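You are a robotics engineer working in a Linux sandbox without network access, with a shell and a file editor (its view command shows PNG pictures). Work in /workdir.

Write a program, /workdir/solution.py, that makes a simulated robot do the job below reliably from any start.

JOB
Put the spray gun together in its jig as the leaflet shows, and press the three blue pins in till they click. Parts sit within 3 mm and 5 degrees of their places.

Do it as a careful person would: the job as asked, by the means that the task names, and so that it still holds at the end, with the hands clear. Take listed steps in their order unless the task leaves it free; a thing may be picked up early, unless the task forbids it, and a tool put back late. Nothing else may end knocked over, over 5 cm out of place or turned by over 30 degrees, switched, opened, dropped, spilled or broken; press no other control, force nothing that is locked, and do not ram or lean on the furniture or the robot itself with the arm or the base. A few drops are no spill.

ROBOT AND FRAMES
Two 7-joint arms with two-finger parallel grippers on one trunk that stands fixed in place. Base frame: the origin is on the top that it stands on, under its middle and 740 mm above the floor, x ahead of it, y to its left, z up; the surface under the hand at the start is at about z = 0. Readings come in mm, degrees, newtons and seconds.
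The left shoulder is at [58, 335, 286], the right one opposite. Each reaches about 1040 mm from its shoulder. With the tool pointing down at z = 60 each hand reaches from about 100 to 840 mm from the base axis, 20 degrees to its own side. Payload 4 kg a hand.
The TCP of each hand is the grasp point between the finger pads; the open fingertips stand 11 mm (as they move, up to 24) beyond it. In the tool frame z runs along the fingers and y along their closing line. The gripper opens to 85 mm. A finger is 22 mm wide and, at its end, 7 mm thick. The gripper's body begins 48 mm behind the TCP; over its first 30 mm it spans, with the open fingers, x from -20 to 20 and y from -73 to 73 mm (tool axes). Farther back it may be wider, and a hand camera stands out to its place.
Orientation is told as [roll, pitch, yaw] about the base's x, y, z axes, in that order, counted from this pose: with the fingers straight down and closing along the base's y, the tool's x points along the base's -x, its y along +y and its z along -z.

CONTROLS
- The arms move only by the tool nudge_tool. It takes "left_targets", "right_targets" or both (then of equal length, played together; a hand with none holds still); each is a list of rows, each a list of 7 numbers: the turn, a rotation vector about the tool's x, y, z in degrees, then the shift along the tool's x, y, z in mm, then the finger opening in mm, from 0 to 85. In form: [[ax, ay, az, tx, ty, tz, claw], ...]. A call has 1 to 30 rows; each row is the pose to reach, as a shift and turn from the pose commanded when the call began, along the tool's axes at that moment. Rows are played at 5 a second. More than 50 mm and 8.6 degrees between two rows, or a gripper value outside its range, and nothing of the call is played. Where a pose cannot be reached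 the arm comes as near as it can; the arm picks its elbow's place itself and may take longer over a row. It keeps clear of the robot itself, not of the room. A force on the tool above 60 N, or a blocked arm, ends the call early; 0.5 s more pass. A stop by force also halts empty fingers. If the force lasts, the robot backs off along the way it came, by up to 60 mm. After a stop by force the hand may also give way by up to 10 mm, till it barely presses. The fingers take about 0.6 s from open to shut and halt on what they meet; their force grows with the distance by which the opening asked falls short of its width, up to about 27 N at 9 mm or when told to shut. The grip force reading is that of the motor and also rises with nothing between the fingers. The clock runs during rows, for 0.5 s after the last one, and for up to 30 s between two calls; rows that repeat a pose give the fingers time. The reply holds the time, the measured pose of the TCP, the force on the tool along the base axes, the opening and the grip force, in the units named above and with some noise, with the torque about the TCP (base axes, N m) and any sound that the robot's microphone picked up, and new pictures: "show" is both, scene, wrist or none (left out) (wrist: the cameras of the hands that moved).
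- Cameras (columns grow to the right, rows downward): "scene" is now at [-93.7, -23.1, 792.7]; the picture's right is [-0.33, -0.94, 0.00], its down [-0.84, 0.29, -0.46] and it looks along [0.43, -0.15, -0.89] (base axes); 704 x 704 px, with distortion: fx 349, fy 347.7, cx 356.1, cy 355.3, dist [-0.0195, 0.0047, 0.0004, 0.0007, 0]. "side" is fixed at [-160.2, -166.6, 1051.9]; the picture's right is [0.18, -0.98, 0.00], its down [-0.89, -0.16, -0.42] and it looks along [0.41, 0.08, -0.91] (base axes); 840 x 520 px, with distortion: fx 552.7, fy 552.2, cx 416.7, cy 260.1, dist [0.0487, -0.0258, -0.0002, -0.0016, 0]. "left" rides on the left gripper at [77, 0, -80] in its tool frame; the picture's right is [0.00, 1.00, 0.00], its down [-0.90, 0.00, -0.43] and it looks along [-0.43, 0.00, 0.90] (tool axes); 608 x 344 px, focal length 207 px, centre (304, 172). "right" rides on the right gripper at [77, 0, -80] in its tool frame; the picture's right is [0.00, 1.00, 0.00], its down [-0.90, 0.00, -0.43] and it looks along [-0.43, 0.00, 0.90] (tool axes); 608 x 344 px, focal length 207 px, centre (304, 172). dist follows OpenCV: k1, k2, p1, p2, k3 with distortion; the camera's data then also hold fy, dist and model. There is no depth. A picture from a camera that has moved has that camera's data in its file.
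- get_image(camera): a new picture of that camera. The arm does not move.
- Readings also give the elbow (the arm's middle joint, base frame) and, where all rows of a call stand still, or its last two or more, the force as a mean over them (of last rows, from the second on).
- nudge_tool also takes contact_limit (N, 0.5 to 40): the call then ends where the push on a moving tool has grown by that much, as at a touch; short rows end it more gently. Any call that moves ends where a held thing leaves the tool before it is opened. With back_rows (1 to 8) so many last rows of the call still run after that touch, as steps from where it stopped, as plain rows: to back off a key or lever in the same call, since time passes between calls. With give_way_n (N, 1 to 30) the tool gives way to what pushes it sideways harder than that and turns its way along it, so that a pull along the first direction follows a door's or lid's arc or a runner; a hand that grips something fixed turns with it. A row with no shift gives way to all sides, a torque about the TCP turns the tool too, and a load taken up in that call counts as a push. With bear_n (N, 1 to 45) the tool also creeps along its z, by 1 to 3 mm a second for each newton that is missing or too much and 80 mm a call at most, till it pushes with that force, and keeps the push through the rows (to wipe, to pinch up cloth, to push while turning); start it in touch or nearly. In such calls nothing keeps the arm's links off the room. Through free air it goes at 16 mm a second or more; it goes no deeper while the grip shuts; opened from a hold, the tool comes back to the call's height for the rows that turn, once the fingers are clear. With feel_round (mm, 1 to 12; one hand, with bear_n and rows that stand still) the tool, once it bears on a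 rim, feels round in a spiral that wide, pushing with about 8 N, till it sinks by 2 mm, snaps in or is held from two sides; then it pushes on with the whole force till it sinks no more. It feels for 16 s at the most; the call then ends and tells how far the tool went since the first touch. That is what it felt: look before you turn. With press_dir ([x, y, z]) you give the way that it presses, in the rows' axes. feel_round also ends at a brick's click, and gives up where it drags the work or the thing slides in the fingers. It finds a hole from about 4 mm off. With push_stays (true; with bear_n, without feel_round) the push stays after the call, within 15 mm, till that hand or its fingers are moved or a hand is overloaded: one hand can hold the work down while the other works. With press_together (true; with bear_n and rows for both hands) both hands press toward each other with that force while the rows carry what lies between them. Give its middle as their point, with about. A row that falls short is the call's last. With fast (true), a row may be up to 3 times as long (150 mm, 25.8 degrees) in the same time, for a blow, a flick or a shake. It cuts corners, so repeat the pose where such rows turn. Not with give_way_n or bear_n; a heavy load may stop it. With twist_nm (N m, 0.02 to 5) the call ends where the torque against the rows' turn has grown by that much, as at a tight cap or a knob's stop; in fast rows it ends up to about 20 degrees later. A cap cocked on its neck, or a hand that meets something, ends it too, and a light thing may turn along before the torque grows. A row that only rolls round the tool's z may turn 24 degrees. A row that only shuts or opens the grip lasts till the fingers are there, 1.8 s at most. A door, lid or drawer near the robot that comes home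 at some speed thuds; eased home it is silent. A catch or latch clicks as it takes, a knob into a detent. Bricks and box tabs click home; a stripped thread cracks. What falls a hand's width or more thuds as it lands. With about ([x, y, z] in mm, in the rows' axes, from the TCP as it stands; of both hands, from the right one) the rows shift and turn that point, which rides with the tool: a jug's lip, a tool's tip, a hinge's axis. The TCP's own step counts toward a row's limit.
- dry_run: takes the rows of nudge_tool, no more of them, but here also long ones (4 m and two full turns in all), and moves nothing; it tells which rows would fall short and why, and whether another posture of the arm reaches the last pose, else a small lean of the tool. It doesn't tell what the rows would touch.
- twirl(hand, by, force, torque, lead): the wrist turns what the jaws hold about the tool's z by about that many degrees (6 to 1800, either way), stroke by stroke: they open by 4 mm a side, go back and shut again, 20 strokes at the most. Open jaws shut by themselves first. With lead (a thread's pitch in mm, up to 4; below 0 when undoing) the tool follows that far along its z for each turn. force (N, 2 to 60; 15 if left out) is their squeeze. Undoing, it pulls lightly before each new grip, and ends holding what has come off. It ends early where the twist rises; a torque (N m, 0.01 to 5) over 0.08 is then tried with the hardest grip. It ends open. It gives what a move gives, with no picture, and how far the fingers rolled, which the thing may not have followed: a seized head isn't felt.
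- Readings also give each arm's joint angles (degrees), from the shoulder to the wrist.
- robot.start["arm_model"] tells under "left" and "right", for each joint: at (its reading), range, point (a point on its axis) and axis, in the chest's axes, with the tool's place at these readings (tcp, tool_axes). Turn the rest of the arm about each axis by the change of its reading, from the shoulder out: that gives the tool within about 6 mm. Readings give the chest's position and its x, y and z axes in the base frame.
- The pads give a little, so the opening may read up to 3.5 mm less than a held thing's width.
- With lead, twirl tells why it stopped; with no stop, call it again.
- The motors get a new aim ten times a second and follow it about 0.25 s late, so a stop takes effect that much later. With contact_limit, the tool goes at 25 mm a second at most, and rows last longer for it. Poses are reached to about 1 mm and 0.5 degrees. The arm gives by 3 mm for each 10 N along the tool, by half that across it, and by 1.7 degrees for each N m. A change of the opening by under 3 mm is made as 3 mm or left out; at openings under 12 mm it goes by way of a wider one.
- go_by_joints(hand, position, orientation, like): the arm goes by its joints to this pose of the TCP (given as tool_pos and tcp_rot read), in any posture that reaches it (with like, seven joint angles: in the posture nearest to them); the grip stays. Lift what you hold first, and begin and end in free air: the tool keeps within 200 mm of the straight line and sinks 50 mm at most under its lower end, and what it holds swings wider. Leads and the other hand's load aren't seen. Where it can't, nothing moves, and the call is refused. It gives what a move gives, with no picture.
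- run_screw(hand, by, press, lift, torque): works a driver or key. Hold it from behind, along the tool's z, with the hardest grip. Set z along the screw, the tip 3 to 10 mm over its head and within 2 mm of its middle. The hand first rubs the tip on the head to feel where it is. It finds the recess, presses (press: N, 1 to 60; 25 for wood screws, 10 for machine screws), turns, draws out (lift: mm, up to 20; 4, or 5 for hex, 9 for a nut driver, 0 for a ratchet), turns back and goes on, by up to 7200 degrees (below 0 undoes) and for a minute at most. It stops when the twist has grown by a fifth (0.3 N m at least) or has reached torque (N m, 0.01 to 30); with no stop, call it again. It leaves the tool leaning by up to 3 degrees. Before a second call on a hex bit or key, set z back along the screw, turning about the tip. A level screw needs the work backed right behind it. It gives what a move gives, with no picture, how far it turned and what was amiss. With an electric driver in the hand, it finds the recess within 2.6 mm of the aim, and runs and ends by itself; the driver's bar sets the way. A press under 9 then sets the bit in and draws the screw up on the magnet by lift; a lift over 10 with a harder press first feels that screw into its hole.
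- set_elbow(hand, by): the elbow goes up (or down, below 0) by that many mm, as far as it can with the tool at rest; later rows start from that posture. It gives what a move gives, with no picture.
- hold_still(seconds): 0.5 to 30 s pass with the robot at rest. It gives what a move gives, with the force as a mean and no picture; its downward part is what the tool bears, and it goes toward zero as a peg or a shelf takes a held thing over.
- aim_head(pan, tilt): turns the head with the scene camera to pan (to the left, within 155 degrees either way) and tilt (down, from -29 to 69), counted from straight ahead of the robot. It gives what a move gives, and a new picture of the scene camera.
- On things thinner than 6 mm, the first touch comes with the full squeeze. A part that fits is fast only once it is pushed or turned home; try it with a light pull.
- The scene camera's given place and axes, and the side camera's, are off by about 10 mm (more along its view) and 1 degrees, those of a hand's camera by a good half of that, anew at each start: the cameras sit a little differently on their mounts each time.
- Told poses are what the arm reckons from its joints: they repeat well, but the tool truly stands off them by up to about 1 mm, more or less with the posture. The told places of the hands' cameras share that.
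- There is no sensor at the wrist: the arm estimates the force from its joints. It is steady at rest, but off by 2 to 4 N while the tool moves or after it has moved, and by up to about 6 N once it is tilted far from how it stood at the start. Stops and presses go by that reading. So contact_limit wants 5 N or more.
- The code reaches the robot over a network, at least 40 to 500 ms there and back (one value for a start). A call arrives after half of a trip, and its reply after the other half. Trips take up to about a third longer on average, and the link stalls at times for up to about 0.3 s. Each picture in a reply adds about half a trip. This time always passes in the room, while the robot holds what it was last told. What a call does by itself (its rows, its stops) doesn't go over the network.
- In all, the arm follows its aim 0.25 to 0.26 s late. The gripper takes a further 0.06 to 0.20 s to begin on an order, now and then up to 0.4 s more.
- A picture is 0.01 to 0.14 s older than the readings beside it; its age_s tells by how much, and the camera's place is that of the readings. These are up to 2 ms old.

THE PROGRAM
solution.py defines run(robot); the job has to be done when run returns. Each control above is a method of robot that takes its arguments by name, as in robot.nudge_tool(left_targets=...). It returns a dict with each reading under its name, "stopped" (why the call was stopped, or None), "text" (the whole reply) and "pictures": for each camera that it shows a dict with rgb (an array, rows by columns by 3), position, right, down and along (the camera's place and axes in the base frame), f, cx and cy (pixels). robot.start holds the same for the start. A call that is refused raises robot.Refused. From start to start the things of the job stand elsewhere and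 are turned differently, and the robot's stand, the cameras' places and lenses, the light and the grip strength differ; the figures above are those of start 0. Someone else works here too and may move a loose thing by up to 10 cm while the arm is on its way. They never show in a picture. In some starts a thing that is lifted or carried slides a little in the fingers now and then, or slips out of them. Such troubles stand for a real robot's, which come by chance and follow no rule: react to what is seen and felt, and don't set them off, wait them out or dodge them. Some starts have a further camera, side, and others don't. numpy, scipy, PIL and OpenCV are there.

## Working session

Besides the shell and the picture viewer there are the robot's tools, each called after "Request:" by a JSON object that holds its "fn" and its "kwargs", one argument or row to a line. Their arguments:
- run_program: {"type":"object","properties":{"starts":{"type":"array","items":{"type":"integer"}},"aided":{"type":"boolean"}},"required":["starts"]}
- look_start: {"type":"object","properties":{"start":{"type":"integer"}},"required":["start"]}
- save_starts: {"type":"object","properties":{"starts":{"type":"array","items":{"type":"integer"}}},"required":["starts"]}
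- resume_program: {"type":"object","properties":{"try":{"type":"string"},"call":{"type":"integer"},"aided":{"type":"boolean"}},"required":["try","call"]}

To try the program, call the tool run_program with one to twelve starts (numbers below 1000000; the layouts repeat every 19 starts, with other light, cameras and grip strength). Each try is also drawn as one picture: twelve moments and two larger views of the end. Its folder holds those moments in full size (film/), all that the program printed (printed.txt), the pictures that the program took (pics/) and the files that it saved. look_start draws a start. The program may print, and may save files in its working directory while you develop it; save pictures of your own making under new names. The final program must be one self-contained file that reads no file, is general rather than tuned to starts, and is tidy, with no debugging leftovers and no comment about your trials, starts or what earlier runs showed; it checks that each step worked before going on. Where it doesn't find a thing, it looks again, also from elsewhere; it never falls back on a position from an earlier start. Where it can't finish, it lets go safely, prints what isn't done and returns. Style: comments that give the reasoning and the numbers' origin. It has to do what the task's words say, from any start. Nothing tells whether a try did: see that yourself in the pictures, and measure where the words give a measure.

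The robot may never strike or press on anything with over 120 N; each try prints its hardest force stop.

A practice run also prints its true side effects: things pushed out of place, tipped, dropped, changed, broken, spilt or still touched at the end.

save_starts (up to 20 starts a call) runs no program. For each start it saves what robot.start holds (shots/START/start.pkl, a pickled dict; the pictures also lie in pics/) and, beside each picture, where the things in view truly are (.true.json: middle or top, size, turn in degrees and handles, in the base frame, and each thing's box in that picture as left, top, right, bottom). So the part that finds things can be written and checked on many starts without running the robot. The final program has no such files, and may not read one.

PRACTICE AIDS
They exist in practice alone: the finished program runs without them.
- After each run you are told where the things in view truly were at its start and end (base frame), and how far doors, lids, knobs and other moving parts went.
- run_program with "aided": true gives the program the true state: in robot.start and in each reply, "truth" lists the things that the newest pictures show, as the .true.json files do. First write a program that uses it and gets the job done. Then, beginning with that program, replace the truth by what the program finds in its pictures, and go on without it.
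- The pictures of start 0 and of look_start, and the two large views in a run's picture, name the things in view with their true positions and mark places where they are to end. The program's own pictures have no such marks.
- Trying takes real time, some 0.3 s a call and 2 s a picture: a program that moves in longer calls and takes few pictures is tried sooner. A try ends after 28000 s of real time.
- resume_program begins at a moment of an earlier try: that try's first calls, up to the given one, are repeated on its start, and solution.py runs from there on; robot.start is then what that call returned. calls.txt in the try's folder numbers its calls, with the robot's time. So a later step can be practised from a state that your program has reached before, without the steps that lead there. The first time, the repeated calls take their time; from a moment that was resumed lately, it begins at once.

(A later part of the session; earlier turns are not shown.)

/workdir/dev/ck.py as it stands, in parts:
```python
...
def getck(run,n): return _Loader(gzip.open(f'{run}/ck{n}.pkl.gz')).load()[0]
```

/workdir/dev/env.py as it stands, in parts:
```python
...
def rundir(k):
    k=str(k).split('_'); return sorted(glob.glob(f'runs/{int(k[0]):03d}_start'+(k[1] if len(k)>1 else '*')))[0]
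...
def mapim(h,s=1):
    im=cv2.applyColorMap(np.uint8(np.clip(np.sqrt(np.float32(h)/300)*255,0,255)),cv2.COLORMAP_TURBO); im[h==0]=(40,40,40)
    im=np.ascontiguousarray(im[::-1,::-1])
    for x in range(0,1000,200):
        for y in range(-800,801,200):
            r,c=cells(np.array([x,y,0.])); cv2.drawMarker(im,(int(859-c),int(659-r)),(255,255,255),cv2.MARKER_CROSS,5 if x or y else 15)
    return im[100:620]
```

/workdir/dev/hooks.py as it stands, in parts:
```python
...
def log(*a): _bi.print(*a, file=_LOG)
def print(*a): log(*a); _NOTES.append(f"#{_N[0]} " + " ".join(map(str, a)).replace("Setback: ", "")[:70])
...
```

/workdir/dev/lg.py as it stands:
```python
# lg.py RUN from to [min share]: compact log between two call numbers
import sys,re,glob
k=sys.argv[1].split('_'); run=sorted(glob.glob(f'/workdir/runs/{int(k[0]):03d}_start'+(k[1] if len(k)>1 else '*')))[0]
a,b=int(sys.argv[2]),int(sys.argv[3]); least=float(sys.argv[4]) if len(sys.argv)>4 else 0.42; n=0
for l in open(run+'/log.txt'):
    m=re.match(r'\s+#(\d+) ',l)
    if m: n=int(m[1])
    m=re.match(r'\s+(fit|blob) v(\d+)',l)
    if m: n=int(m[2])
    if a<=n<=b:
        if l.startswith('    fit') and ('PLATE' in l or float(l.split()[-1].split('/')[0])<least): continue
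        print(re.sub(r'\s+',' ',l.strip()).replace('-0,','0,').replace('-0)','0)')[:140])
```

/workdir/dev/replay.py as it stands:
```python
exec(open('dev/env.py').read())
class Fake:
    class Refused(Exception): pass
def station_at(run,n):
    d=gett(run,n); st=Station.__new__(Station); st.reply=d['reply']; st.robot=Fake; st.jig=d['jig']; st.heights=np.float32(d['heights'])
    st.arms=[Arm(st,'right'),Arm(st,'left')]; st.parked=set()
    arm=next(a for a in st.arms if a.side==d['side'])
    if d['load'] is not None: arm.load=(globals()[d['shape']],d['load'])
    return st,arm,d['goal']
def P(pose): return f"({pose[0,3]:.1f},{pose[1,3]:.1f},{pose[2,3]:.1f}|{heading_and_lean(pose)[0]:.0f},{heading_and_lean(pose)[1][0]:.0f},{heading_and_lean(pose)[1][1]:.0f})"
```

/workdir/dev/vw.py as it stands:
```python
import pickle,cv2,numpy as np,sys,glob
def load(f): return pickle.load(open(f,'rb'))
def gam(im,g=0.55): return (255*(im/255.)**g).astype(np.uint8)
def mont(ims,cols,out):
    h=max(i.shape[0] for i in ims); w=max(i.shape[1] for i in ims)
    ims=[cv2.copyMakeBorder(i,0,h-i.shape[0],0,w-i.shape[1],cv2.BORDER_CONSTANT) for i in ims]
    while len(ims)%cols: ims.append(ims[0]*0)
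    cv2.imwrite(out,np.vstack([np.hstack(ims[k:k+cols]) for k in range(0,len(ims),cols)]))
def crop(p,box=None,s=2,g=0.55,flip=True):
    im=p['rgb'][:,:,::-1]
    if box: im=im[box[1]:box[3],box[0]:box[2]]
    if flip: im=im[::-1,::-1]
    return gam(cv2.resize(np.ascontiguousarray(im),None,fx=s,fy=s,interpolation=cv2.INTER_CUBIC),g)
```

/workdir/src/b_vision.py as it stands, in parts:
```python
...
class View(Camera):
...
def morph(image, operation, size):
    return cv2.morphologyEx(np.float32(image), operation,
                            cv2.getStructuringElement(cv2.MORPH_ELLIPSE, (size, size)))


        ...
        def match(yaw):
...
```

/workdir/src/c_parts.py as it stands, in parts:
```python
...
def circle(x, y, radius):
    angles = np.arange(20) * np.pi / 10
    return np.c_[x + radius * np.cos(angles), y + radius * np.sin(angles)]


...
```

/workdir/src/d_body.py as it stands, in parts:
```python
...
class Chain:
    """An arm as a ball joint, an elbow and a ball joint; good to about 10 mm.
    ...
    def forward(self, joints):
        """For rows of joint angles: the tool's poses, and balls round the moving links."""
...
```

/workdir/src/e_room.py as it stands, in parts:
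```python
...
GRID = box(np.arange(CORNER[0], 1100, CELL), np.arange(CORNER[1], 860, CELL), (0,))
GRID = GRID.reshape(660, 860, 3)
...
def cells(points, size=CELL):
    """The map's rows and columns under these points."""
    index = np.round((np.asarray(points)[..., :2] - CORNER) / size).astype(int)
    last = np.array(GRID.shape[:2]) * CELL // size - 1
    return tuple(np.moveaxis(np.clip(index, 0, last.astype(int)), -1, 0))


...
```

```bash
cd /workdir && ls runs/030_start69 | head -30; grep -n -i -B4 -A3 "blocked" runs/030_start69/log.txt | cut -c1-220 | head -70; cat dev/hooks.py
```

```text
calls.txt
ck116.pkl.gz
ck129.pkl.gz
ck142.pkl.gz
ck154.pkl.gz
ck172.pkl.gz
ck191.pkl.gz
ck199.pkl.gz
ck209.pkl.gz
ck211.pkl.gz
ck217.pkl.gz
ck226.pkl.gz
ck228.pkl.gz
ck230.pkl.gz
ck236.pkl.gz
ck30.pkl.gz
ck45.pkl.gz
ck73.pkl.gz
film
film.png
fits.pkl
log.txt
pics
printed.txt
solution.py
t002.pkl.gz
t006.pkl.gz
t008.pkl.gz
t011.pkl.gz
t013.pkl.gz
457-Setback: the fingers don't get down to the cover.
458-  #209 545s r nu (448.7,-85.6,99.5|-77,-0,30) gap 85.1 F[2, 3, 0]  
459-      TRUTH gun cover [425, -44, 30, 175, 17]
460-===== cover at call 209
461:  #210 547s r go (453.7,-88.6,102.6|-78,0,30) q[-8,40,-29,107,-19,36,102] stopped (right hand): the arm was blocked (upper arm on something outside); the commanded  
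462-  #211 548s r nu (453.5,-88.7,151.9|-78,-0,30) gap 85.1 F[0, 1, -1]  
463:   TRAVEL FAILED 209 (501.0,-99.1,165.7|270,-0,25) stopped (right hand): the arm was blocked (upper arm on something outside)
464:Setback: stopped (right hand): the arm was blocked (upper arm on something outside).
465-===== cover at call 211
466-  #212 550s r go (501.1,-99.3,165.3|-90,-0,25) q[-1,32,-20,99,-19,45,87]  
467-    fit v213 PLATE [ 0.1  0.2 -0.1 -0.5] 0.79/135
--
521-  #225 579s r nu (449.5,-71.2,54.6|-78,0,-0) gap 58.4 F[-1, 0, 2] TOUCH 
522-Setback: the fingers don't get down to the cover.
523-  #226 582s r nu (449.1,-71.4,99.4|-79,0,-0) gap 85.1 F[0, 2, 1]  
524-===== cover at call 226
525:  #227 585s r go (498.2,-91.6,166.2|-89,0,25) q[-9,35,-35,99,-6,43,75] stopped (right hand): the arm was blocked (upper arm on something outside); the commanded  
526-  #228 587s r nu (498.5,-92.9,215.4|-89,-0,25) gap 85.1 F[1, 1, 0]  
527:   TRAVEL FAILED 226 (501.2,-98.5,165.9|270,-0,25) stopped (right hand): the arm was blocked (upper arm on something outside)
528:Setback: stopped (right hand): the arm was blocked (upper arm on something outside).
529-===== cover at call 228
530:  #229 589s r go (500.2,-93.3,194.3|-89,0,25) q[-7,32,-31,97,-10,48,78] stopped (right hand): the arm was blocked (upper arm on something outside); the commanded  
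531-  #230 591s r nu (499.7,-93.6,244.8|-89,0,25) gap 85.1 F[0, 1, 1]  
532:   TRAVEL FAILED 228 (501.2,-98.5,165.9|270,-0,25) stopped (right hand): the arm was blocked (upper arm on something outside)
533:Setback: stopped (right hand): the arm was blocked (upper arm on something outside).
534-===== cover at call 230
535-  #231 593s r go (501.1,-98.6,165.4|-90,-0,25) q[0,32,-20,99,-20,45,88]  
536-    fit v232 PLATE [ 0.8  0.   0.1 -0.7] 0.80/132


# ---- development hooks ----
import pickle, time as _time, gzip as _gz, os as _os, builtins as _bi, traceback as _tb
np.set_printoptions(suppress=True, linewidth=220, precision=2)
_N = [0]; _S = []; _TRUE = {}; _LOG = open('log.txt', 'w', buffering=1); _NOTES = []; _HELD = [None]
def log(*a): _bi.print(*a, file=_LOG)
def print(*a): log(*a); _NOTES.append(f"#{_N[0]} " + " ".join(map(str, a)).replace("Setback: ", "")[:70])
def P(pose): return f"({pose[0,3]:.1f},{pose[1,3]:.1f},{pose[2,3]:.1f}|{heading_and_lean(pose)[0]:.0f},{heading_and_lean(pose)[1][0]:.0f},{heading_and_lean(pose)[1][1]:.0f})"
def PP(pose): return f"({pose[0,3]:.1f},{pose[1,3]:.1f},{pose[2,3]:.1f}|{turn_of(pose).round(1)})"
def _name(x): return next((k for k, v in globals().items() if v is x), '?')
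_OURS = ('safety catch', 'trigger', 'trigger spring', 'gun valve', 'gun cover', 'gun shell', 'parts block')
def _truth(r):
    seen = {}
    for t in r.get('truth') or []:
        seen.setdefault(t['name'], []).append((*t['centre'], t['yaw'], t.get('tilt', 0)))
    for name, now in seen.items():
        old = _TRUE.setdefault(name, list(now))
        for t in now:
            if not any(np.abs(np.subtract(t, o)).max() < 1.5 for o in old):
                if name in _OURS or name == 'push pin' or any(np.abs(np.subtract(t, o))[:3].max() < 60 for o in old) and name == 'leaflet':
                    log('      TRUTH', name, [int(a) for a in t])
                if name in _OURS: old[:] = [t]
                else: old.append(t)
_call = Station.call
def _logged(self, control, **a):
    if not _S: _S.append(self); _truth(self.reply)
    try: r = _call(self, control, **a)
    except Mishap as e: log('   REFUSED', control, np.round(a.get('position', 0)), np.round(a.get('like', 0)), str(e)[:150]); raise
    _N[0] += 1
    side = a.get('hand') or next((k[:-8] for k in a if k.endswith('_targets')), None)
    if side:
        arm = next(x for x in self.arms if x.side == side)
        extra = f" q{arm.joints.round().astype(int).tolist()}".replace(', ', ',') if 'like' in a else f" gap {arm.gap:.1f} F{arm.reading('force').round(0).astype(int).tolist()}"
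        if 'like' in a and np.abs(arm.joints - a['like']).max() > 25: extra += f" UNLIKE{np.round(a['like']).astype(int).tolist()}".replace(', ', ',')
        if 'feel_round' in a: extra += ' FEEL'
        stop = (r['stopped'] or ''); stop = 'TOUCH' if 'as much as was asked' in stop else stop[:90]
        if arm.load and r.get('truth'):
            mid = carry(arm.pose @ arm.load[1], arm.load[0].middle)
            t = min(r['truth'], key=lambda t: np.linalg.norm(t['centre'] - mid)); d = (t['centre'] - mid) @ arm.pose[:3, :3]
            if np.linalg.norm(d) < 30: extra += f" off{d.round(1)}"
        log(f"  #{_N[0]} {r['time_s']:.0f}s {side[0]} {control[:2]} {P(arm.pose)}{extra}", stop, r['heard'] or '')
    _truth(r)
    return r
Station.call = _logged
_view = Station.view
def _viewed(self, arm=None):
    v = _view(self, arm); v.number = _N[0]
    name = arm.side if arm else 'scene'
    pickle.dump(dict(picture=self.reply['pictures'][name], pose=v.pose, gains=self.gains[name], hidden=v.hidden, tool=arm.pose if arm else None, gap=arm.gap if arm else None, load=arm.load[1] if arm and arm.load else None, jig=self.jig, plate=self.plate, mount=arm.mount if arm else None, truth=self.reply.get('truth'), fitted=[PARTS.index(p) for p in self.fitted]), open(f'v{_N[0]:03d}.pkl', 'wb'))
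    return v
Station.view = _viewed
_fit = fit; _K = [0]; _F = []
def fit(targets, sigma, *a, **k):
    x, n, s = _fit(targets, sigma, *a, **k)
    names = [_name(t[1]) for t in targets]
    log(f"    fit v{getattr(targets[0][0], 'number', 0)}", '+'.join(names[:2]), x[:12].round(1), *[f'{b:.2f}/{a}' for a, b in zip(n, s)])
    _F.append([(getattr(t[0], 'number', 0), nm, t[2](x)) for t, nm in zip(targets, names)]); pickle.dump(_F, open('fits.pkl', 'wb'))
    return x, n, s
_options = Job.options
def _opts(self, part, pose, above=0):
    r = _options(self, part, pose, above)
    log('    options', PP(pose), above, *[f"{w.arm.side[0]}{'F' if w.place is None else 'D'}{[*part.grips, *part.ferry, *part.passing].index(w.grip)}:{w.cost:.1f}" for w in r[:4]], f"rub {self.station.room(r[0].arm).rub(carry(r[0].grip.tool(r[0].pose), r[0].grip.points)):.1f}")
    return r
Job.options = _opts
_blob = fit_stub
def fit_stub(view, pose):
    p, s = _blob(view, pose); log(f"    blob v{view.number}", PP(p), 'moved', (p - pose)[:2, 3].round(1), round(float(s), 2))
    _F.append([(view.number, 'STUB', p)]); pickle.dump(_F, open('fits.pkl', 'wb'))
    return p, s
_ring = fit_ring
def fit_ring(view, pose):
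    p, s = _ring(view, pose); s > 0.3 and log(f"    blob v{view.number} ring", PP(p), 'moved', (p - pose)[:2, 3].round(1), round(float(s), 2))
    return p, s
_coil = fit_coil
def fit_coil(view, pose):
    p, s = _coil(view, pose); log(f"    blob v{view.number} coil", PP(p), 'moved', (p - pose)[:2, 3].round(1), round(float(s), 2))
    _F.append([(view.number, 'SPRING', p)]); pickle.dump(_F, open('fits.pkl', 'wb'))
    return p, s
_drag = Job.drag
def _dragged(self, part, pose):
    r = _drag(self, part, pose); print('DRAG' if r else 'NODRAG', part.name); log('    dragged from', PP(pose), 'to', PP(self.last[part])); return r
Job.drag = _dragged
_sits = Job.sits
def _sat(self, part, view):
    r = _sits(self, part, view); log('    sits', part.name, r); return r
Job.sits = _sat
_travel = Arm.travel
def _trav(self, goal):
    st = self.station
    def dump(name): pickle.dump(d, _gz.open(name, 'wb', 1))
    d = dict(side=self.side, goal=goal, jig=st.jig, reply={k: v for k, v in st.reply.items() if k not in ('pictures', 'text', 'truth')}, heights=np.float16(st.room(self) and st.heights), load=self.load and self.load[1], shape=self.load and _name(self.load[0])); n = _N[0]
    try: _travel(self, goal)
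    except Mishap as e: log('   TRAVEL FAILED', n, P(goal), e); dump(f'x{n:03d}.pkl.gz'); raise
    dump(f't{n:03d}.pkl.gz')
Arm.travel = _trav

class _Saver(pickle.Pickler):
    def persistent_id(self, x):
        if isinstance(x, Part): return ('part', PARTS.index(x))
        if isinstance(x, Grip): return next(('grip', i, [*p.grips, *p.ferry, *p.passing].index(x)) for i, p in enumerate(PARTS) if x in [*p.grips, *p.ferry, *p.passing])
        if isinstance(x, Shape) or (isinstance(x, type) and globals().get(x.__name__) is x):
            if _name(x) != '?': return ('name', _name(x))
        if _S and x is _S[0].robot: return ('robot', 0)
class _Loader(pickle.Unpickler):
    def persistent_load(self, k): return PARTS[k[1]] if k[0] == 'part' else [*PARTS[k[1]].grips, *PARTS[k[1]].ferry, *PARTS[k[1]].passing][k[2]] if k[0] == 'grip' else globals()[k[1]] if k[0] == 'name' else self.robot
def checkpoint(job, part):
    for v in job.station.overviews: v.__dict__.pop('colours', None)
    if _S:
        with _gz.open(f'ck{_N[0]}.pkl.gz', 'wb', 1) as f: _Saver(f).dump((job, _N[0]))
    log(f'===== {part.name} at call {_N[0]}')
def restore(robot, path):
    L = _Loader(_gz.open(path)); L.robot = robot; job, _N[0] = L.load(); _S.append(job.station)
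    return job
_step = Job.step
def _stepped(self, part):
    checkpoint(self, part)
    try: return _step(self, part)
    except Mishap: raise
    except Exception: log(_tb.format_exc()); raise
Job.step = _stepped
_run = run
def run(robot):
    try: _run(robot)
    finally:
        _bi.print(' | '.join(_NOTES)[-1200:], f"[{_S[0].reply['time_s']:.0f}s]")
_lower = Job.lower
def _lowered(self, part, pose, *a, **k):
    _lower(self, part, pose, *a, **k); r = (self.arm.pose @ self.arm.load[1] - pose)[2, 3]; log(f'    lower {part.name} short {r:.1f}'); return r
Job.lower = _lowered
```

```bash
cd /workdir && cat src/c_parts.py; sed -n 1,98p src/a_head.py
```

```text
# ----------------------------------------------------------------------------
# The kit.  Sizes are measured from hand-camera pictures of the parts.  Each part's
# frame is parallel to the gun's when it is in place: the muzzle points along -x,
# the grip hangs along -y, z = 0 is the bench and the origin the jig's middle.
# ----------------------------------------------------------------------------


class Shape:
    """A union of convex pieces, each given by its corners, and of flat faces.

    colour names its class of pixels; rgb @ tint falls by least_step or more at its edge.
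    """

    def __init__(self, pieces, colour=None, tint=None, least_step=8, faces=()):
        self.pieces, self.faces = pieces, faces
        self.colour, self.least_step = colour, least_step
        self.tint = None if tint is None else np.float32(tint)
        self.corners = np.vstack(pieces)
        self.middle = midway(self.corners)
        self.size = np.ptp(self.corners, axis=0).max()

    def top(self, pose):
        return carry(pose, self.corners)[:, 2].max()

    def area(self):
        """Seen from above, in square mm."""
        above = Camera(frame((0, 0, 1e4), (180, 0, 0)), 1e4, 250, np.array([500, 500]))
        return float(above.mask(self, np.eye(4)).sum())


def lift(xy, z):
    return np.c_[xy, np.full(len(xy), z)]


def circle(x, y, radius):
    angles = np.arange(20) * np.pi / 10
    return np.c_[x + radius * np.cos(angles), y + radius * np.sin(angles)]


def bar(a, b, radius, z0, z1):
    """An upright bar with round ends at a and b."""
    rim = np.vstack([circle(*a, radius), circle(*b, radius)])
    return np.vstack([lift(rim, z0), lift(rim, z1)])


def box(xs, ys, zs):
    return np.array([(x, y, z) for x in xs for y in ys for z in zs], float)


def rod(x, y, heading, profile):
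    """A level turned piece from (x, y, 0) on; profile holds (distance, radius)."""
    rings = [np.c_[np.full(20, along), circle(0, 0, radius)] for along, radius in profile]
    return carry(flat(x, y, heading), np.vstack(rings))


def slab(polygons, profile, *look):
    """A plate with windows; profile holds (inset of the edge, z)."""
    def inset(corners, by):
        normals = unit(np.roll(corners, -1, 0) - corners)[:, ::-1] * [-1, 1]
        mitre = normals + np.roll(normals, 1, 0)
        return corners + by * mitre / (mitre * normals).sum(1)[:, None]

    faces = [[lift(inset(p, by), z) for p in polygons] for by, z in profile]
    walls = [np.array([face[j][i] for face in faces for i in (k - 1, k)])
             for j, p in enumerate(polygons) for k in range(len(p))]
    return Shape(walls, *look, faces=faces)


OUTLINE = np.array([(-92.9, 89.0), (-92.5, 47.5), (-62.6, 45.1), (-51.9, 32.2), (-34.2, -67.1),
                    (-15.6, -91.5), (51.9, -91.5), (95.1, -82.3), (71.4, 30.4), (75.0, 75.1),
                    (59.0, 91.2)])
WINDOW = np.array([(-39.2, 28.3), (26.8, 28.3), (46.5, -67.6), (-22.2, -67.6)])
POCKET = np.array([(-33.2, 48.7), (-8.3, 48.7), (-8.3, 61.5), (-33.2, 61.5)])  # of the spring
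CATCH_POST, TRIGGER_POST = (35.2, -79.0), (1.2, 42.4)
PIN_HOLES = [(-72.9, 58.1), (63.2, 63.3), (79.1, -67.0)]
SEAT, FLOOR, BED, RIM = 6.0, 10.0, 14.5, 20.0  # the shell's underside, floor, pocket and rim
LEVER, TOP = 29.0, 34.0  # the tops of catch and trigger on their posts; those of posts and cover

PLATE = Shape([box((-106.7, 106.7), (-102.7, 102.7), (0, SEAT))], "white", (1, 0, 0), 20)
SHELL = slab([OUTLINE, WINDOW], [(1, SEAT), (0, 7), (0, RIM)], "dark", (-1, -1, -1), 60)
GUN = slab([OUTLINE, WINDOW], [(1, SEAT), (0, 7), (0, 33), (1, TOP)], "dark", (-1, -1, -1), 60)
RIBS = [bar((x, a), (x, b), 1, 0, RIM) for x, a, b in ((-34, 48, 62), (21, 60, 68), (53, 55, 80))]
BOSSES = [bar(hole, hole, 5, 0, RIM) for hole in PIN_HOLES]
GUARD = bar((-45, 26), (-28, -66), 5, 0, RIM)
# The shell as the fingers meet it, by height: floor, the pocket's sides, walls and ribs, posts.
RELIEF = [slab([OUTLINE, WINDOW], [(0, FLOOR)]),
          Shape([bar((-34, y), (-10, y), 1, 0, 17) for y in (48, 62)]),
          Shape(slab([OUTLINE, WINDOW], [(2.5, 0), (0, RIM)]).pieces + BOSSES + RIBS + [GUARD]),
          Shape([bar(post, post, 2.5, 0, TOP) for post in (CATCH_POST, TRIGGER_POST)])]
COVER = slab([OUTLINE, WINDOW], [(0, 0), (0, 13), (1, 14)], "dark", (0.8, -2, 0.8), 10)
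LABEL = Shape([box((-50.4, 20.4), (64.0, 80.6), (14,))], "white", (1, 1, 1), 60)
CATCH = Shape([bar((0, 0), (0, 0), 7.1, 0, 19), bar((0, 0), (-4.6, 26), 4.5, 0.5, 18.5),
               bar((0, 0), (-17, 0), 4, 0.5, 18.5)], "yellow", (1, 0, -1), 20)
BLADE = [(0, 14), (0, 0), (-4, -37.5), (-2.2, -81.4), (2.7, -119.2)]
TRIGGER = Shape([bar((0, 0), (0, 0), 8.5, 0, 19)]
                + [bar(a, b, 6, 0, 19) for a, b in zip(BLADE, BLADE[1:])], "red", (1, -1, 0), 20)
# The origin of a lever is under its bore, the valve's in the middle of its brass block, and a
# pin's on the top of its head.  A tube is given by its outer end and its heading.
TUBES = [(-137.9, 8.5, 180.0), (25.8, -164.35, -80.2)]
NOZZLES = [rod(*end, profile) for end in TUBES for profile in
           ([(0, 8.4), (1, 9.35), (7.4, 9.35), (8.4, 8.4)], [(8.4, 7.1), (18.4, 7.1), (19.4, 6.1)])]
PIPES = Shape([rod(*end, [(-length, 6), (0, 6)]) for end, length in zip(TUBES, (125, 152))])
VALVE = Shape([box((-13.5, 13.5), (-14.7, 14.7), (-9.4, 9.4))] + NOZZLES + PIPES.pieces, "metal")
# Steel and the sides of the block mirror what is round them; these edges are the clean ones.
BRASS = Shape([box((-13.5, 13.5), (-14.7, 14.7), (9.4,))] + NOZZLES, "yellow", (1, 0, -1), 20)
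PIN = Shape([rod(0, 0, 0, [(0, 4.35), (1.4, 5.75), (9, 5.75)]),
             rod(0, 0, 0, [(5, 2.4), (25, 2.4), (26.8, 1.2)])], "blue", (-1, 0, 1), 15)
STUB = Shape([PIN.pieces[0], rod(0, 0, 0, [(5, 2.4), (18, 2.4)])], "blue")  # what shows over a hole
BLOCK = Shape([box((-54.75, 54.75), (-37.75, 37.75), (0, 20))], "wood", (1, -0.75, 0), 12)
SPRING = Shape([rod(0, 0, 0, [(-11.5, 4.8), (11.5, 4.8)])], "coil")  # as it shows; it is 25 x 11
"""Put the spray gun together in its jig.

The leaflet's order is: safety catch, trigger, spring, valve, cover, and three pins that are
pressed till they click.

The head's camera finds the jig and maps the bench.  The parts have under 1 mm of play and the
cameras' told places are off by several, so each hand's camera is first measured against the
jig.  Each part is then found by its colour and shape, fitted to a close picture, gripped, seen
again in the fingers along with the jig, and lowered with a limit on the force.  The depth that
it reaches and one more picture tell whether it sits.  A part that has been moved or has fallen
is looked for anew; one that lies badly is regripped by way of a free spot on the bench.

Numbers: the robot's are from its description and its cameras' pictures, the kit's are measured
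from pictures of the parts.  Costs have no unit and only rank the choices: 1 is a small
inconvenience, 10 a reason to look for another way.
"""

import collections
import contextlib
import dataclasses
import functools
import itertools

import cv2
import numpy as np
from scipy import ndimage, optimize
from scipy.spatial.distance import cdist
from scipy.spatial.transform import Rotation

# ----------------------------------------------------------------------------
# Frames.  A pose is a 4 x 4 matrix; lengths are mm and angles degrees.
# ----------------------------------------------------------------------------

UP = np.array([0.0, 0.0, 1.0])
DOWN = np.diag([-1.0, 1.0, -1.0, 1.0])  # the tool at roll, pitch, yaw = 0


def frame(shift=(0, 0, 0), turn=(0, 0, 0)):
    """The pose with this shift and this rotation vector."""
    pose = np.eye(4)
    pose[:3, :3] = cv2.Rodrigues(np.radians(np.array(turn, float)))[0]
    pose[:3, 3] = shift
    return pose


def flat(x, y, yaw=0.0, z=0.0):
    """A level pose."""
    return frame((x, y, z), (0, 0, yaw))


def inverse(pose):
    back = np.eye(4)
    back[:3, :3] = pose[:3, :3].T
    back[:3, 3] = -pose[:3, :3].T @ pose[:3, 3]
    return back


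def carry(pose, points):
    """Points of the pose's frame, in the outer frame."""
    return np.asarray(points, float) @ pose[:3, :3].T + pose[:3, 3]


def shifted(pose, by):
    """The pose moved along the outer frame's axes."""
    return frame(by) @ pose


def about(point, shift, turn):
    """The motion that turns about the point and then shifts."""
    return frame(np.add(point, shift), turn) @ frame(np.negative(point))


def turn_of(pose):
    return Rotation.from_matrix(pose[:3, :3]).as_rotvec(degrees=True)


def bearing_of(vector):
    return float(np.degrees(np.arctan2(vector[1], vector[0])))


def yaw_of(pose):
    return bearing_of(pose[:, 0])


def apart(a, b):
    """The distance and the angle between two poses."""
    step = inverse(a) @ b
    return float(np.linalg.norm(step[:3, 3])), float(np.linalg.norm(turn_of(step)))


def midway(values):
    return (values.min(0) + values.max(0)) / 2


def unit(v):
    return v / np.maximum(np.linalg.norm(v, axis=-1, keepdims=True), 1e-9)
```

```bash
cd /workdir && cat > tmp/q.py <<'E'
exec(open('dev/env.py').read())
run=rundir('30_69')
import glob
print(sorted(glob.glob(run+'/x*')))
d=pickle.load(gzip.open(run+'/x209.pkl.gz'))
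h=np.float32(d['heights']); im=mapim(h).copy()
st=load(glob.glob('shots/*/start.pkl')[0])
reply=d['reply']
ch=Chain({**st,**reply},'right')
def px(p):
    r,c=cells(np.array([p[0],p[1],0.])); return int(859-c),int(659-r)-100
for q,col in (([-8,40,-29,107,-19,36,102],(0,0,255)),([-9,35,-35,99,-6,43,75],(0,0,255)),([-7,32,-31,97,-10,48,78],(0,0,255)),([0,32,-20,99,-20,45,88],(0,255,0))):
    P,B=ch.forward(np.array(q,float)); B=B[0]
    print(q,'elbow',B[8].round(),'miny',(B[:,1]-B[:,3]).min().round())
    for b in B: cv2.circle(im,px(b),int(b[3]/2),col,1)
print(ch.shoulder, d['jig'].round(1))
cv2.imwrite('tmp/a.png',im)
E
python3 tmp/q.py; grep -h "blocked" runs/0[12]*/log.txt runs/030*/log.txt | grep -v -e TRAVEL -e Setback | cut -c1-170 | head -30; grep -l "blocked" runs/*/log.txt
```

```text
['runs/030_start69/x209.pkl.gz', 'runs/030_start69/x226.pkl.gz', 'runs/030_start69/x228.pkl.gz']
[-8, 40, -29, 107, -19, 36, 102] elbow [ 328. -368.  608.   48.] miny -416.0
[-9, 35, -35, 99, -6, 43, 75] elbow [ 299. -368.  631.   48.] miny -416.0
[-7, 32, -31, 97, -10, 48, 78] elbow [ 282. -357.  643.   48.] miny -406.0
[0, 32, -20, 99, -20, 45, 88] elbow [ 283. -330.  643.   48.] miny -382.0
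[  60.2 -329.9  286. ] [[ -1.   -0.    0.  502.1]
 [  0.   -1.    0.  -65.4]
 [  0.    0.    1.   -0.2]
 [  0.    0.    0.    1. ]]
  #107 351s l go (295.6,195.1,131.1|356,-91,-4) q[-25,71,14,128,-57,92,-65] UNLIKE[-4,14,78,99,-13,86,-78] stopped (left hand): the arm was blocked (forearm on something 
  #110 366s l go (289.8,196.7,131.5|-6,-90,-4) q[-24,70,14,128,-56,91,-66] UNLIKE[-4,14,78,99,-13,86,-78] stopped (left hand): the arm was blocked (forearm on something o
  #111 369s l go (285.8,204.8,129.2|-8,-87,-5) q[-24,68,16,128,-54,90,-66] UNLIKE[-3,14,78,99,-13,86,-77] stopped (left hand): the arm was blocked (forearm on something o
  #210 547s r go (453.7,-88.6,102.6|-78,0,30) q[-8,40,-29,107,-19,36,102] stopped (right hand): the arm was blocked (upper arm on something outside); the commanded  
  #227 585s r go (498.2,-91.6,166.2|-89,0,25) q[-9,35,-35,99,-6,43,75] stopped (right hand): the arm was blocked (upper arm on something outside); the commanded  
  #229 589s r go (500.2,-93.3,194.3|-89,0,25) q[-7,32,-31,97,-10,48,78] stopped (right hand): the arm was blocked (upper arm on something outside); the commanded  
runs/019_start5/log.txt
runs/030_start69/log.txt
```

View /workdir/tmp/a.png

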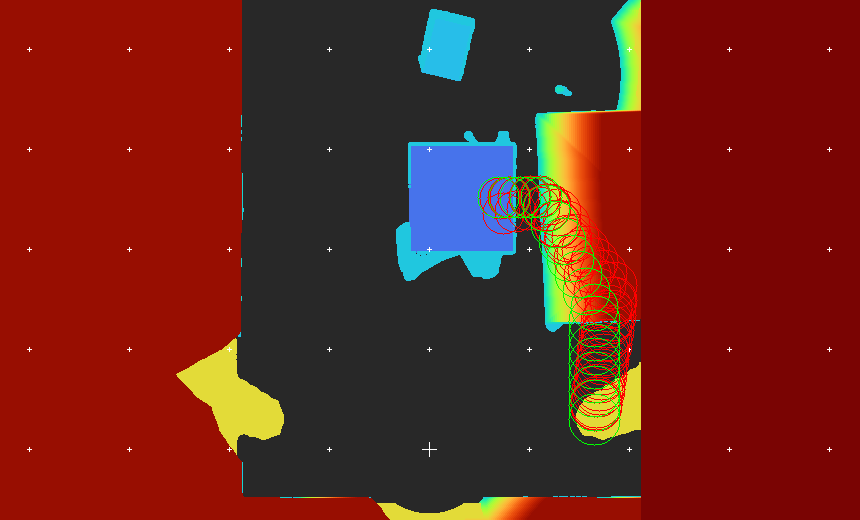

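```bash
cd /workdir && ls runs/030_start69/film runs/030_start69/pics | head -30; sed -n '208,212p;227,230p' runs/030_start69/calls.txt | cut -c1-300; cat runs/030_start69/printed.txt | cut -c1-1500 | head; ls shots | head -40 | tr '\n' ' '
```

```text
runs/030_start69/film:
00_0s.png
01_22s.png
02_59s.png
03_94s.png
04_118s.png
05_150s.png
06_201s.png
07_260s.png
08_325s.png
09_403s.png
10_535s.png
11_642s.png

runs/030_start69/pics:
000_left.json
000_left.png
000_right.json
000_right.png
000_scene.json
000_scene.png
000_side.json
000_side.png
001_scene.json
001_scene.png
002_scene.json
002_scene.png
008_scene.json
008_scene.png
010_right.json
208 542.4 s nudge_tool
209 545.0 s nudge_tool
210 546.6 s go_by_joints
211 548.5 s nudge_tool
212 550.4 s go_by_joints
227 585.0 s go_by_joints
228 586.8 s nudge_tool
229 589.4 s go_by_joints
230 591.2 s nudge_tool
#28 DROP safe. | #71 DROP trig. | #127 stopped (right hand): the held thing left the tool. | #152 DROP valv. | #189 DROP cove. | #198 the fingers don't get down to the cover. | #208 the fingers don't get down to the cover. | #211 stopped (right hand): the arm was blocked (upper arm on something outs | #217 the cover isn't where it was. | #225 the fingers don't get down to the cover. | #228 stopped (right hand): the arm was blocked (upper arm on something outs | #230 stopped (right hand): the arm was blocked (upper arm on something outs | #236 the cover isn't where it was. | #244 the cover isn't where it was. | #246 Not done: cover, pin 1, pin 2, pin 3. [642s]
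0 1 10 11 12 13 14 15 16 17 18 2 3 4 5 6 7 8 9 
```

View /workdir/runs/030_start69/film.png

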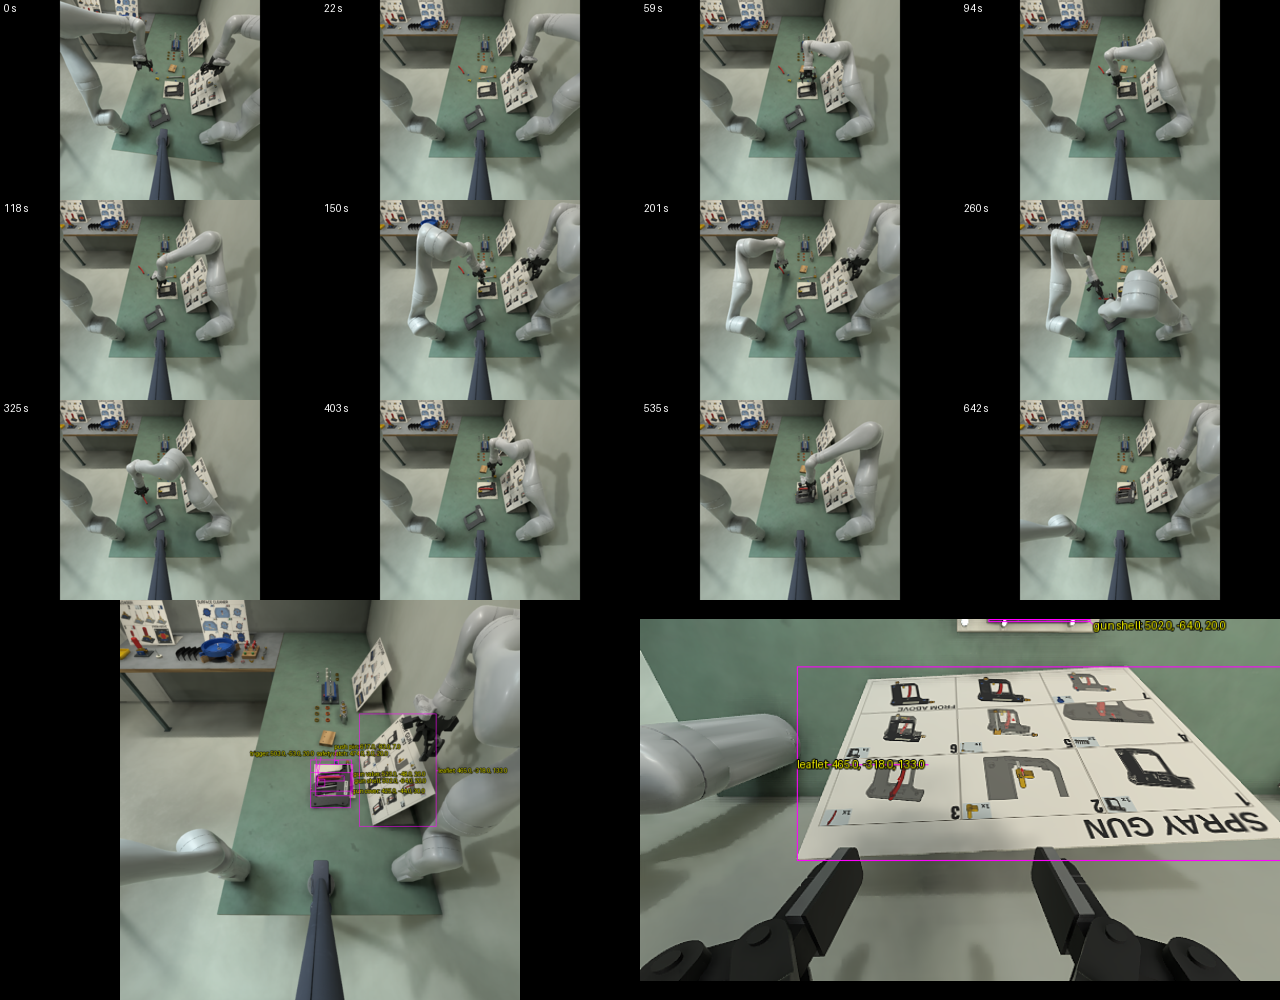

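```bash
cd /workdir && cat dev/ck.py; cat > tmp/q.py <<'E'
exec(open('dev/env.py').read()); exec(open('dev/ck.py').read())
run=rundir('30_69')
job=getck(run,209) if getck.__code__.co_argcount>1 else None
job=job[0] if isinstance(job,tuple) else job
b=job.station.bench; jig=job.station.jig
low=morph(b.low,cv2.MORPH_OPEN,7)>0
for x in range(-100,1000,100):
    r=cells(np.array([x,0,0.]))[0]; ys=GRID[r,:,1][low[r]]
    print(x, ys.min() if len(ys) else None, ys.max() if len(ys) else None)
for s in (12,0):
    st=load(f'shots/{s}/start.pkl'); print(st['right_elbow'],st['right_joint angles'],st['left_elbow'])
    ch=Chain(st,'right'); print(ch.forward(np.array(st['right_joint angles']))[1][0][8], ch.links)
print(np.array(st['arm_model']['right']['point']), np.array(st['arm_model']['right']['axis']))
E
python3 tmp/q.py; grep -n "TRUTH push pin" runs/030_start69/log.txt | head; grep -h " r go" runs/0{2,3}*_start{12,31,50,69}/log.txt 2>/dev/null | wc -l
```

```text
exec(open('dev/replay.py').read())
class _Loader(pickle.Unpickler):
    def persistent_load(self, k): return PARTS[k[1]] if k[0] == 'part' else [*PARTS[k[1]].grips, *PARTS[k[1]].ferry, *PARTS[k[1]].passing][k[2]] if k[0] == 'grip' else globals()[k[1]] if k[0] == 'name' else Fake
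def cks(run): return sorted(int(f.split('ck')[-1][:-7]) for f in glob.glob(run+'/ck*.pkl.gz'))
def getck(run,n): return _Loader(gzip.open(f'{run}/ck{n}.pkl.gz')).load()[0]
-100 None None
0 -442.0 374.0
100 -298.0 292.0
200 -440.0 374.0
300 -232.0 376.0
400 -226.0 378.0
500 -222.0 374.0
600 -216.0 378.0
700 -380.0 376.0
800 -380.0 376.0
900 -404.0 378.0
[225.9, -348.0, 672.1] [-4.2, 23.7, -25.4, 89.5, 10.6, 69.2, 156.9] [197.9, 337.9, 682.9]
[ 228.7  -342.39  671.15   48.  ] [420.84 314.42 309.5 ]
[185.1, -381.1, 685.1] [-18.8, 19.4, -56.3, 88.9, 16.1, 80.3, 141.3] [198.0, 394.9, 678.1]
[ 192.23 -375.15  682.75   48.  ] [420.84 314.45 309.5 ]
[[  60.  -330.  -128.3]
 [  58.3 -335.1    0. ]
 [ 122.2 -363.6  198.5]
 [ 184.6 -381.1  398.8]
 [ 341.5 -247.6  366. ]
 [ 422.9 -182.2  348.5]
 [ 422.9 -181.5  181.1]] [[ 0.    0.    1.  ]
 [ 0.32  0.95  0.  ]
 [-0.31  0.11 -0.94]
 [-0.56  0.78  0.28]
 [-0.77 -0.62  0.17]
 [-0.62  0.78  0.  ]
 [-0.   -0.    1.  ]]
125:      TRUTH push pin [930, 75, 6, -112, 90]
127:      TRUTH push pin [1033, 414, -159, 110, 67]
129:      TRUTH push pin [763, 354, -726, -64, 179]
162
```

```bash
cd /workdir && cat > tmp/q.py <<'E'
exec(open('dev/env.py').read())
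import re
for run in sorted(glob.glob('runs/0[23]*_start*')):
    s=int(run.split('start')[-1])
    if s%19!=12: continue
    ys=[]
    for f in sorted(glob.glob(run+'/[tx][0-9]*.pkl.gz')):
        d=pickle.load(gzip.open(f)); ys.append((d['reply']['right_elbow'][1],int(f[-10:-7])))
    if not ys: continue
    g=[]
    st=load('shots/12/start.pkl'); ch=Chain(st,'right')
    for l in open(run+'/log.txt'):
        m=re.match(r'\s+#(\d+) \d+s r go .* q(\[[^\]]*\])',l)
        if m: g.append((round(ch.forward(np.array(eval(m[2]),float))[1][0][8][1]),int(m[1])))
    print(run,'told',sorted(ys)[:5],'go',sorted(g)[:5], 'wall',GRID[cells(np.array([300,0,0.]))[0],:,1][np.float32(d['heights'])[cells(np.array([300,0,0.]))[0]]>1500].max())
E
python3 tmp/q.py; python3 dev/lg.py 30_69 199 210 2 | head -30; python3 dev/lg.py 30_69 64 73 2
```

```text
runs/022_start31 told [(-348.9, 2), (-348.9, 5), (-319.8, 7), (-312.2, 188), (-293.1, 191)] go [(-312, 6), (-308, 185), (-290, 190), (-276, 192), (-260, 189)] wall -426.0
runs/028_start50 told [(-358.9, 4), (-358.8, 2), (-352.0, 190), (-310.1, 6), (-250.8, 138)] go [(-350, 288), (-344, 186), (-330, 287), (-305, 5), (-267, 185)] wall -422.0
runs/030_start69 told [(-374.9, 228), (-374.0, 209), (-371.9, 211), (-361.0, 230), (-353.0, 2)] go [(-368, 210), (-368, 227), (-365, 206), (-357, 229), (-335, 31)] wall -424.0
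#199 522s r nu (446.9,-62.2,97.8|102,0,15) gap 85.1 F[-1, 2, 0]
===== cover at call 199
#200 524s r go (484.5,-35.6,166.1|120,0,25) q[57,41,16,80,15,67,-111]
sits cover False
options (502.5,-64.6,7.4|[ -0.2 0.1 179.9]) 120 rF18:17.5 rF13:17.6 rF8:19.1 rF15:19.2 rub 33.1
#202 525s r go (484.5,-35.5,153.4|120,0,25) q[58,42,16,81,15,66,-112]
options (502.7,-64.8,7.2|[ -0.4 -0.6 180. ]) 0 rF8:27.3 rF9:28.0 rF11:28.5 rF7:28.5 rub 4.1
#204 535s r go (448.9,-72.8,74.8|-78,0,0) q[14,42,-30,100,27,46,45]
options (502.8,-64.1,7.4|[ 0.3 0.4 179.8]) 0 rF11:28.0 rF7:28.1 rF12:29.2 rF9:29.6 rub 2.9
#206 539s r go (453.5,-90.7,76.4|-79,0,30) q[-7,43,-28,108,-20,32,104]
TRUTH gun cover [425, -46, 31, 175, 17]
#208 542s r nu (452.0,-83.6,58.0|-78,0,30) gap 58.4 F[1, 1, 3] TOUCH
Setback: the fingers don't get down to the cover.
#209 545s r nu (448.7,-85.6,99.5|-77,0,30) gap 85.1 F[2, 3, 0]
TRUTH gun cover [425, -44, 30, 175, 17]
===== cover at call 209
#210 547s r go (453.7,-88.6,102.6|-78,0,30) q[-8,40,-29,107,-19,36,102] stopped (right hand): the arm was blocked (upper arm on something ou
#65 206s l nu (767.3,210.9,30.2|26,0,-15) gap 24.1 F[0, 0, -1]
#66 207s l nu (767.3,210.9,30.2|26,0,-15) gap 12.5 F[0, 0, -1]
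#67 209s l nu (767.3,211.5,78.5|26,0,-15) gap 12.5 F[0, -1, -1] off[-0.4 0.8 -0.1]
TRUTH trigger [791, 229, 58, 121, 0]
#68 211s l go (679.9,112.4,78.5|45,0,-15) q[25,56,-2,62,18,59,100] off[-1. 0.5 0. ]
TRUTH trigger [697, 137, 58, 140, 1]
#69 213s l nu (649.8,80.4,86.3|54,17,-12) gap 27.1 F[1, -1, -1] thud
TRUTH trigger [672, 115, 9, 17, 90]
TRUTH push pin [930, 75, 6, -112, 90]
#70 215s l nu (649.9,80.7,86.2|51,0,-15) gap 0.0 F[0, -1, 0]
TRUTH push pin [1033, 414, -159, 110, 67]
#71 216s l nu (649.9,80.5,86.1|51,0,-15) gap 0.0 F[0, -1, 0] thud
TRUTH push pin [763, 354, -726, -64, 179]
Setback: DROP trig.
#72 217s l nu (649.8,80.6,86.2|51,0,-15) gap 5.9 F[0, 0, -2]
#73 220s l nu (647.4,77.1,130.6|51,0,-15) gap 85.1 F[1, -2, 0]
===== trigger at call 73
options (664.5,158.5,0.0|[0. 0. 0.]) 120 lD0:3.4 lD3:5.1 lD1:5.5 lD2:6.0 rub 0.0
```

```bash
cd /workdir && python3 dev/lg.py 30_69 186 200 0.3 | head -40; python3 dev/show.py 30_69 193:1.5 201:1.5; sed -n 1,261p src/b_vision.py | grep -n "def \|class " ; sed -n '/^def search/,$p' src/b_vision.py
```

```text
#186 501s r go (367.5,-44.9,71.8|108,0,0) q[56,34,19,111,-18,37,-98] off[-1.3 -0.6 0.3]
TRUTH gun cover [419, -30, 55, -174, 0]
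#187 503s r nu (408.1,-59.6,71.9|105,1,0) gap 58.7 F[1, 2, 1]
TRUTH gun cover [427, -46, 31, 175, 17]
#188 504s r nu (408.3,-59.2,80.2|105,0,0) gap 0.0 F[-1, 1, 1]
#189 505s r nu (408.4,-59.3,80.1|105,0,0) gap 0.0 F[0, 1, 1]
Setback: DROP cove.
#190 506s r nu (408.4,-59.2,80.1|105,0,0) gap 5.9 F[-1, 1, 1]
#191 509s r nu (407.8,-59.5,124.6|105,0,0) gap 85.1 F[1, 1, 1]
===== cover at call 191
#192 512s r go (484.4,-36.7,165.8|120,0,25) q[57,40,15,81,16,67,-112]
sits cover False
options (459.3,-48.4,0.0|[0. 0. 0.]) 120 rF3:14.2 rF8:14.2 rF13:15.2 rF18:15.2 rub 46.7
#194 513s r go (443.2,-19.4,146.1|120,0,25) q[62,40,15,85,15,64,-117]
options (502.9,-65.4,7.2|[ -0.9 -1.2 180. ]) 0 rF4:23.5 rF10:23.5 rF3:24.1 rF8:24.1 rub 3.8
#196 516s r go (447.1,-63.4,76.3|102,0,15) q[52,42,14,93,4,52,-121]
#198 519s r nu (448.1,-66.4,53.9|102,0,15) gap 58.4 F[-1, 1, 3] TOUCH
Setback: the fingers don't get down to the cover.
#199 522s r nu (446.9,-62.2,97.8|102,0,15) gap 85.1 F[-1, 2, 0]
===== cover at call 199
#200 524s r go (484.5,-35.6,166.1|120,0,25) q[57,41,16,80,15,67,-111]
8:class Camera:
11:    def __init__(self, pose, f, centre, size, dist=None):
15:    def eye(self):
18:    def depth(self, points):
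21:    def project(self, points):
34:    def on_plane(self, pixels, z):
43:    def inside(self, pixels, margin=3):
46:    def mask(self, shape, pose, margin=0):
60:def told_pose(picture):
65:class View(Camera):
68:    def __init__(self, picture, pose, gains=1.0):
77:    def colours(self):
102:    def seen(self, points):
109:def colour_gains(picture):
120:def morph(image, operation, size):
125:def sample(image, pixels, how=cv2.INTER_LINEAR):
134:def outline(view, shape, pose, spacing=2.5):
159:def find_edges(image, tint, pixels, normals, reach):
177:def fit(targets, sigma, reaches=(6, 4, 2.5, 2, 2)):
199:        def misses(x):
218:def search(view, shape, rest, backdrop="bench", wanted=lambda spot: True):
249:        def match(yaw):
def search(view, shape, rest, backdrop="bench", wanted=lambda spot: True):
    """Where the shape may lie as in the pose rest, by its colour: (score, pose), best first.

    Round each blob of the colour, the picture is redrawn as if the camera looked straight
    down, so that the shape's image only shifts as it moves, and matched in every heading.
    The score is the share of the image that has the colour, times the share of a narrow
    ring round it that is backdrop (None: any other colour).  What is out of sight counts
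    as 0.35.
    """
    corners = carry(rest, shape.corners)
    middle = midway(corners)
    extent = np.linalg.norm((corners - middle)[:, :2], axis=1).max()
    colour = view.colours[shape.colour] * (1 - view.hidden)
    backdrop = view.colours[backdrop] if backdrop else 1 - view.colours[shape.colour]
    _, _, stats, centres = cv2.connectedComponentsWithStats(np.uint8(colour))
    finds = []
    for area, spot in zip(stats[1:, 4], view.on_plane(centres[1:], middle[2])):
        height, far = view.eye[2] - spot[2], np.linalg.norm(spot - view.eye)
        area *= (view.depth(spot) / view.f[0]) ** 2 * view.depth(spot) / height
        # A blob may be a small piece of the thing, or the thing run together with others.
        if not 0.07 < area / shape.area < 6 or far > min(3 * height, 1400) or not wanted(spot):
            continue
        cell = (extent + 10 * far / height) / 30  # mm a pixel: the shape spans 60 of the 131
        plan = Camera(frame(view.eye, (180, 0, 0)), height / cell,
                      65 - (spot - view.eye)[:2] * [1, -1] / cell, np.array([131, 131]))
        pixels, seen = view.seen(plan.on_plane(np.dstack(np.mgrid[:131, :131][::-1]), spot[2]))
        own, behind = (np.float32(np.where(seen, sample(image, pixels), 0.35))
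                       for image in (colour, backdrop))
        if (behind[35:96, 35:96] > 0.5).mean() < 0.08:  # too little backdrop to be worth a match
            continue

        def match(yaw):
            pose = flat(*spot[:2], yaw) @ frame(-middle * [1, 1, 0]) @ rest
            image = np.float32(plan.mask(shape, pose)[30:101, 30:101])
            inner, outer = (cv2.dilate(image, np.ones((k, k))) for k in (3, 7))
            ring = outer - inner
            score = (cv2.matchTemplate(own, image / image.sum(), cv2.TM_CCORR)
                     * cv2.matchTemplate(behind, ring / ring.sum(), cv2.TM_CCORR))
            _, top, _, (column, row) = cv2.minMaxLoc(score)
            return top, yaw, shifted(pose, ((column - 30) * cell, (30 - row) * cell, 0))

        rough = max(map(match, range(0, 360, 9)))[1]
        finds.append(max(map(match, rough + np.arange(-4.5, 5, 1.5)))[::2])
    return sorted(finds, key=lambda find: -find[0])
```

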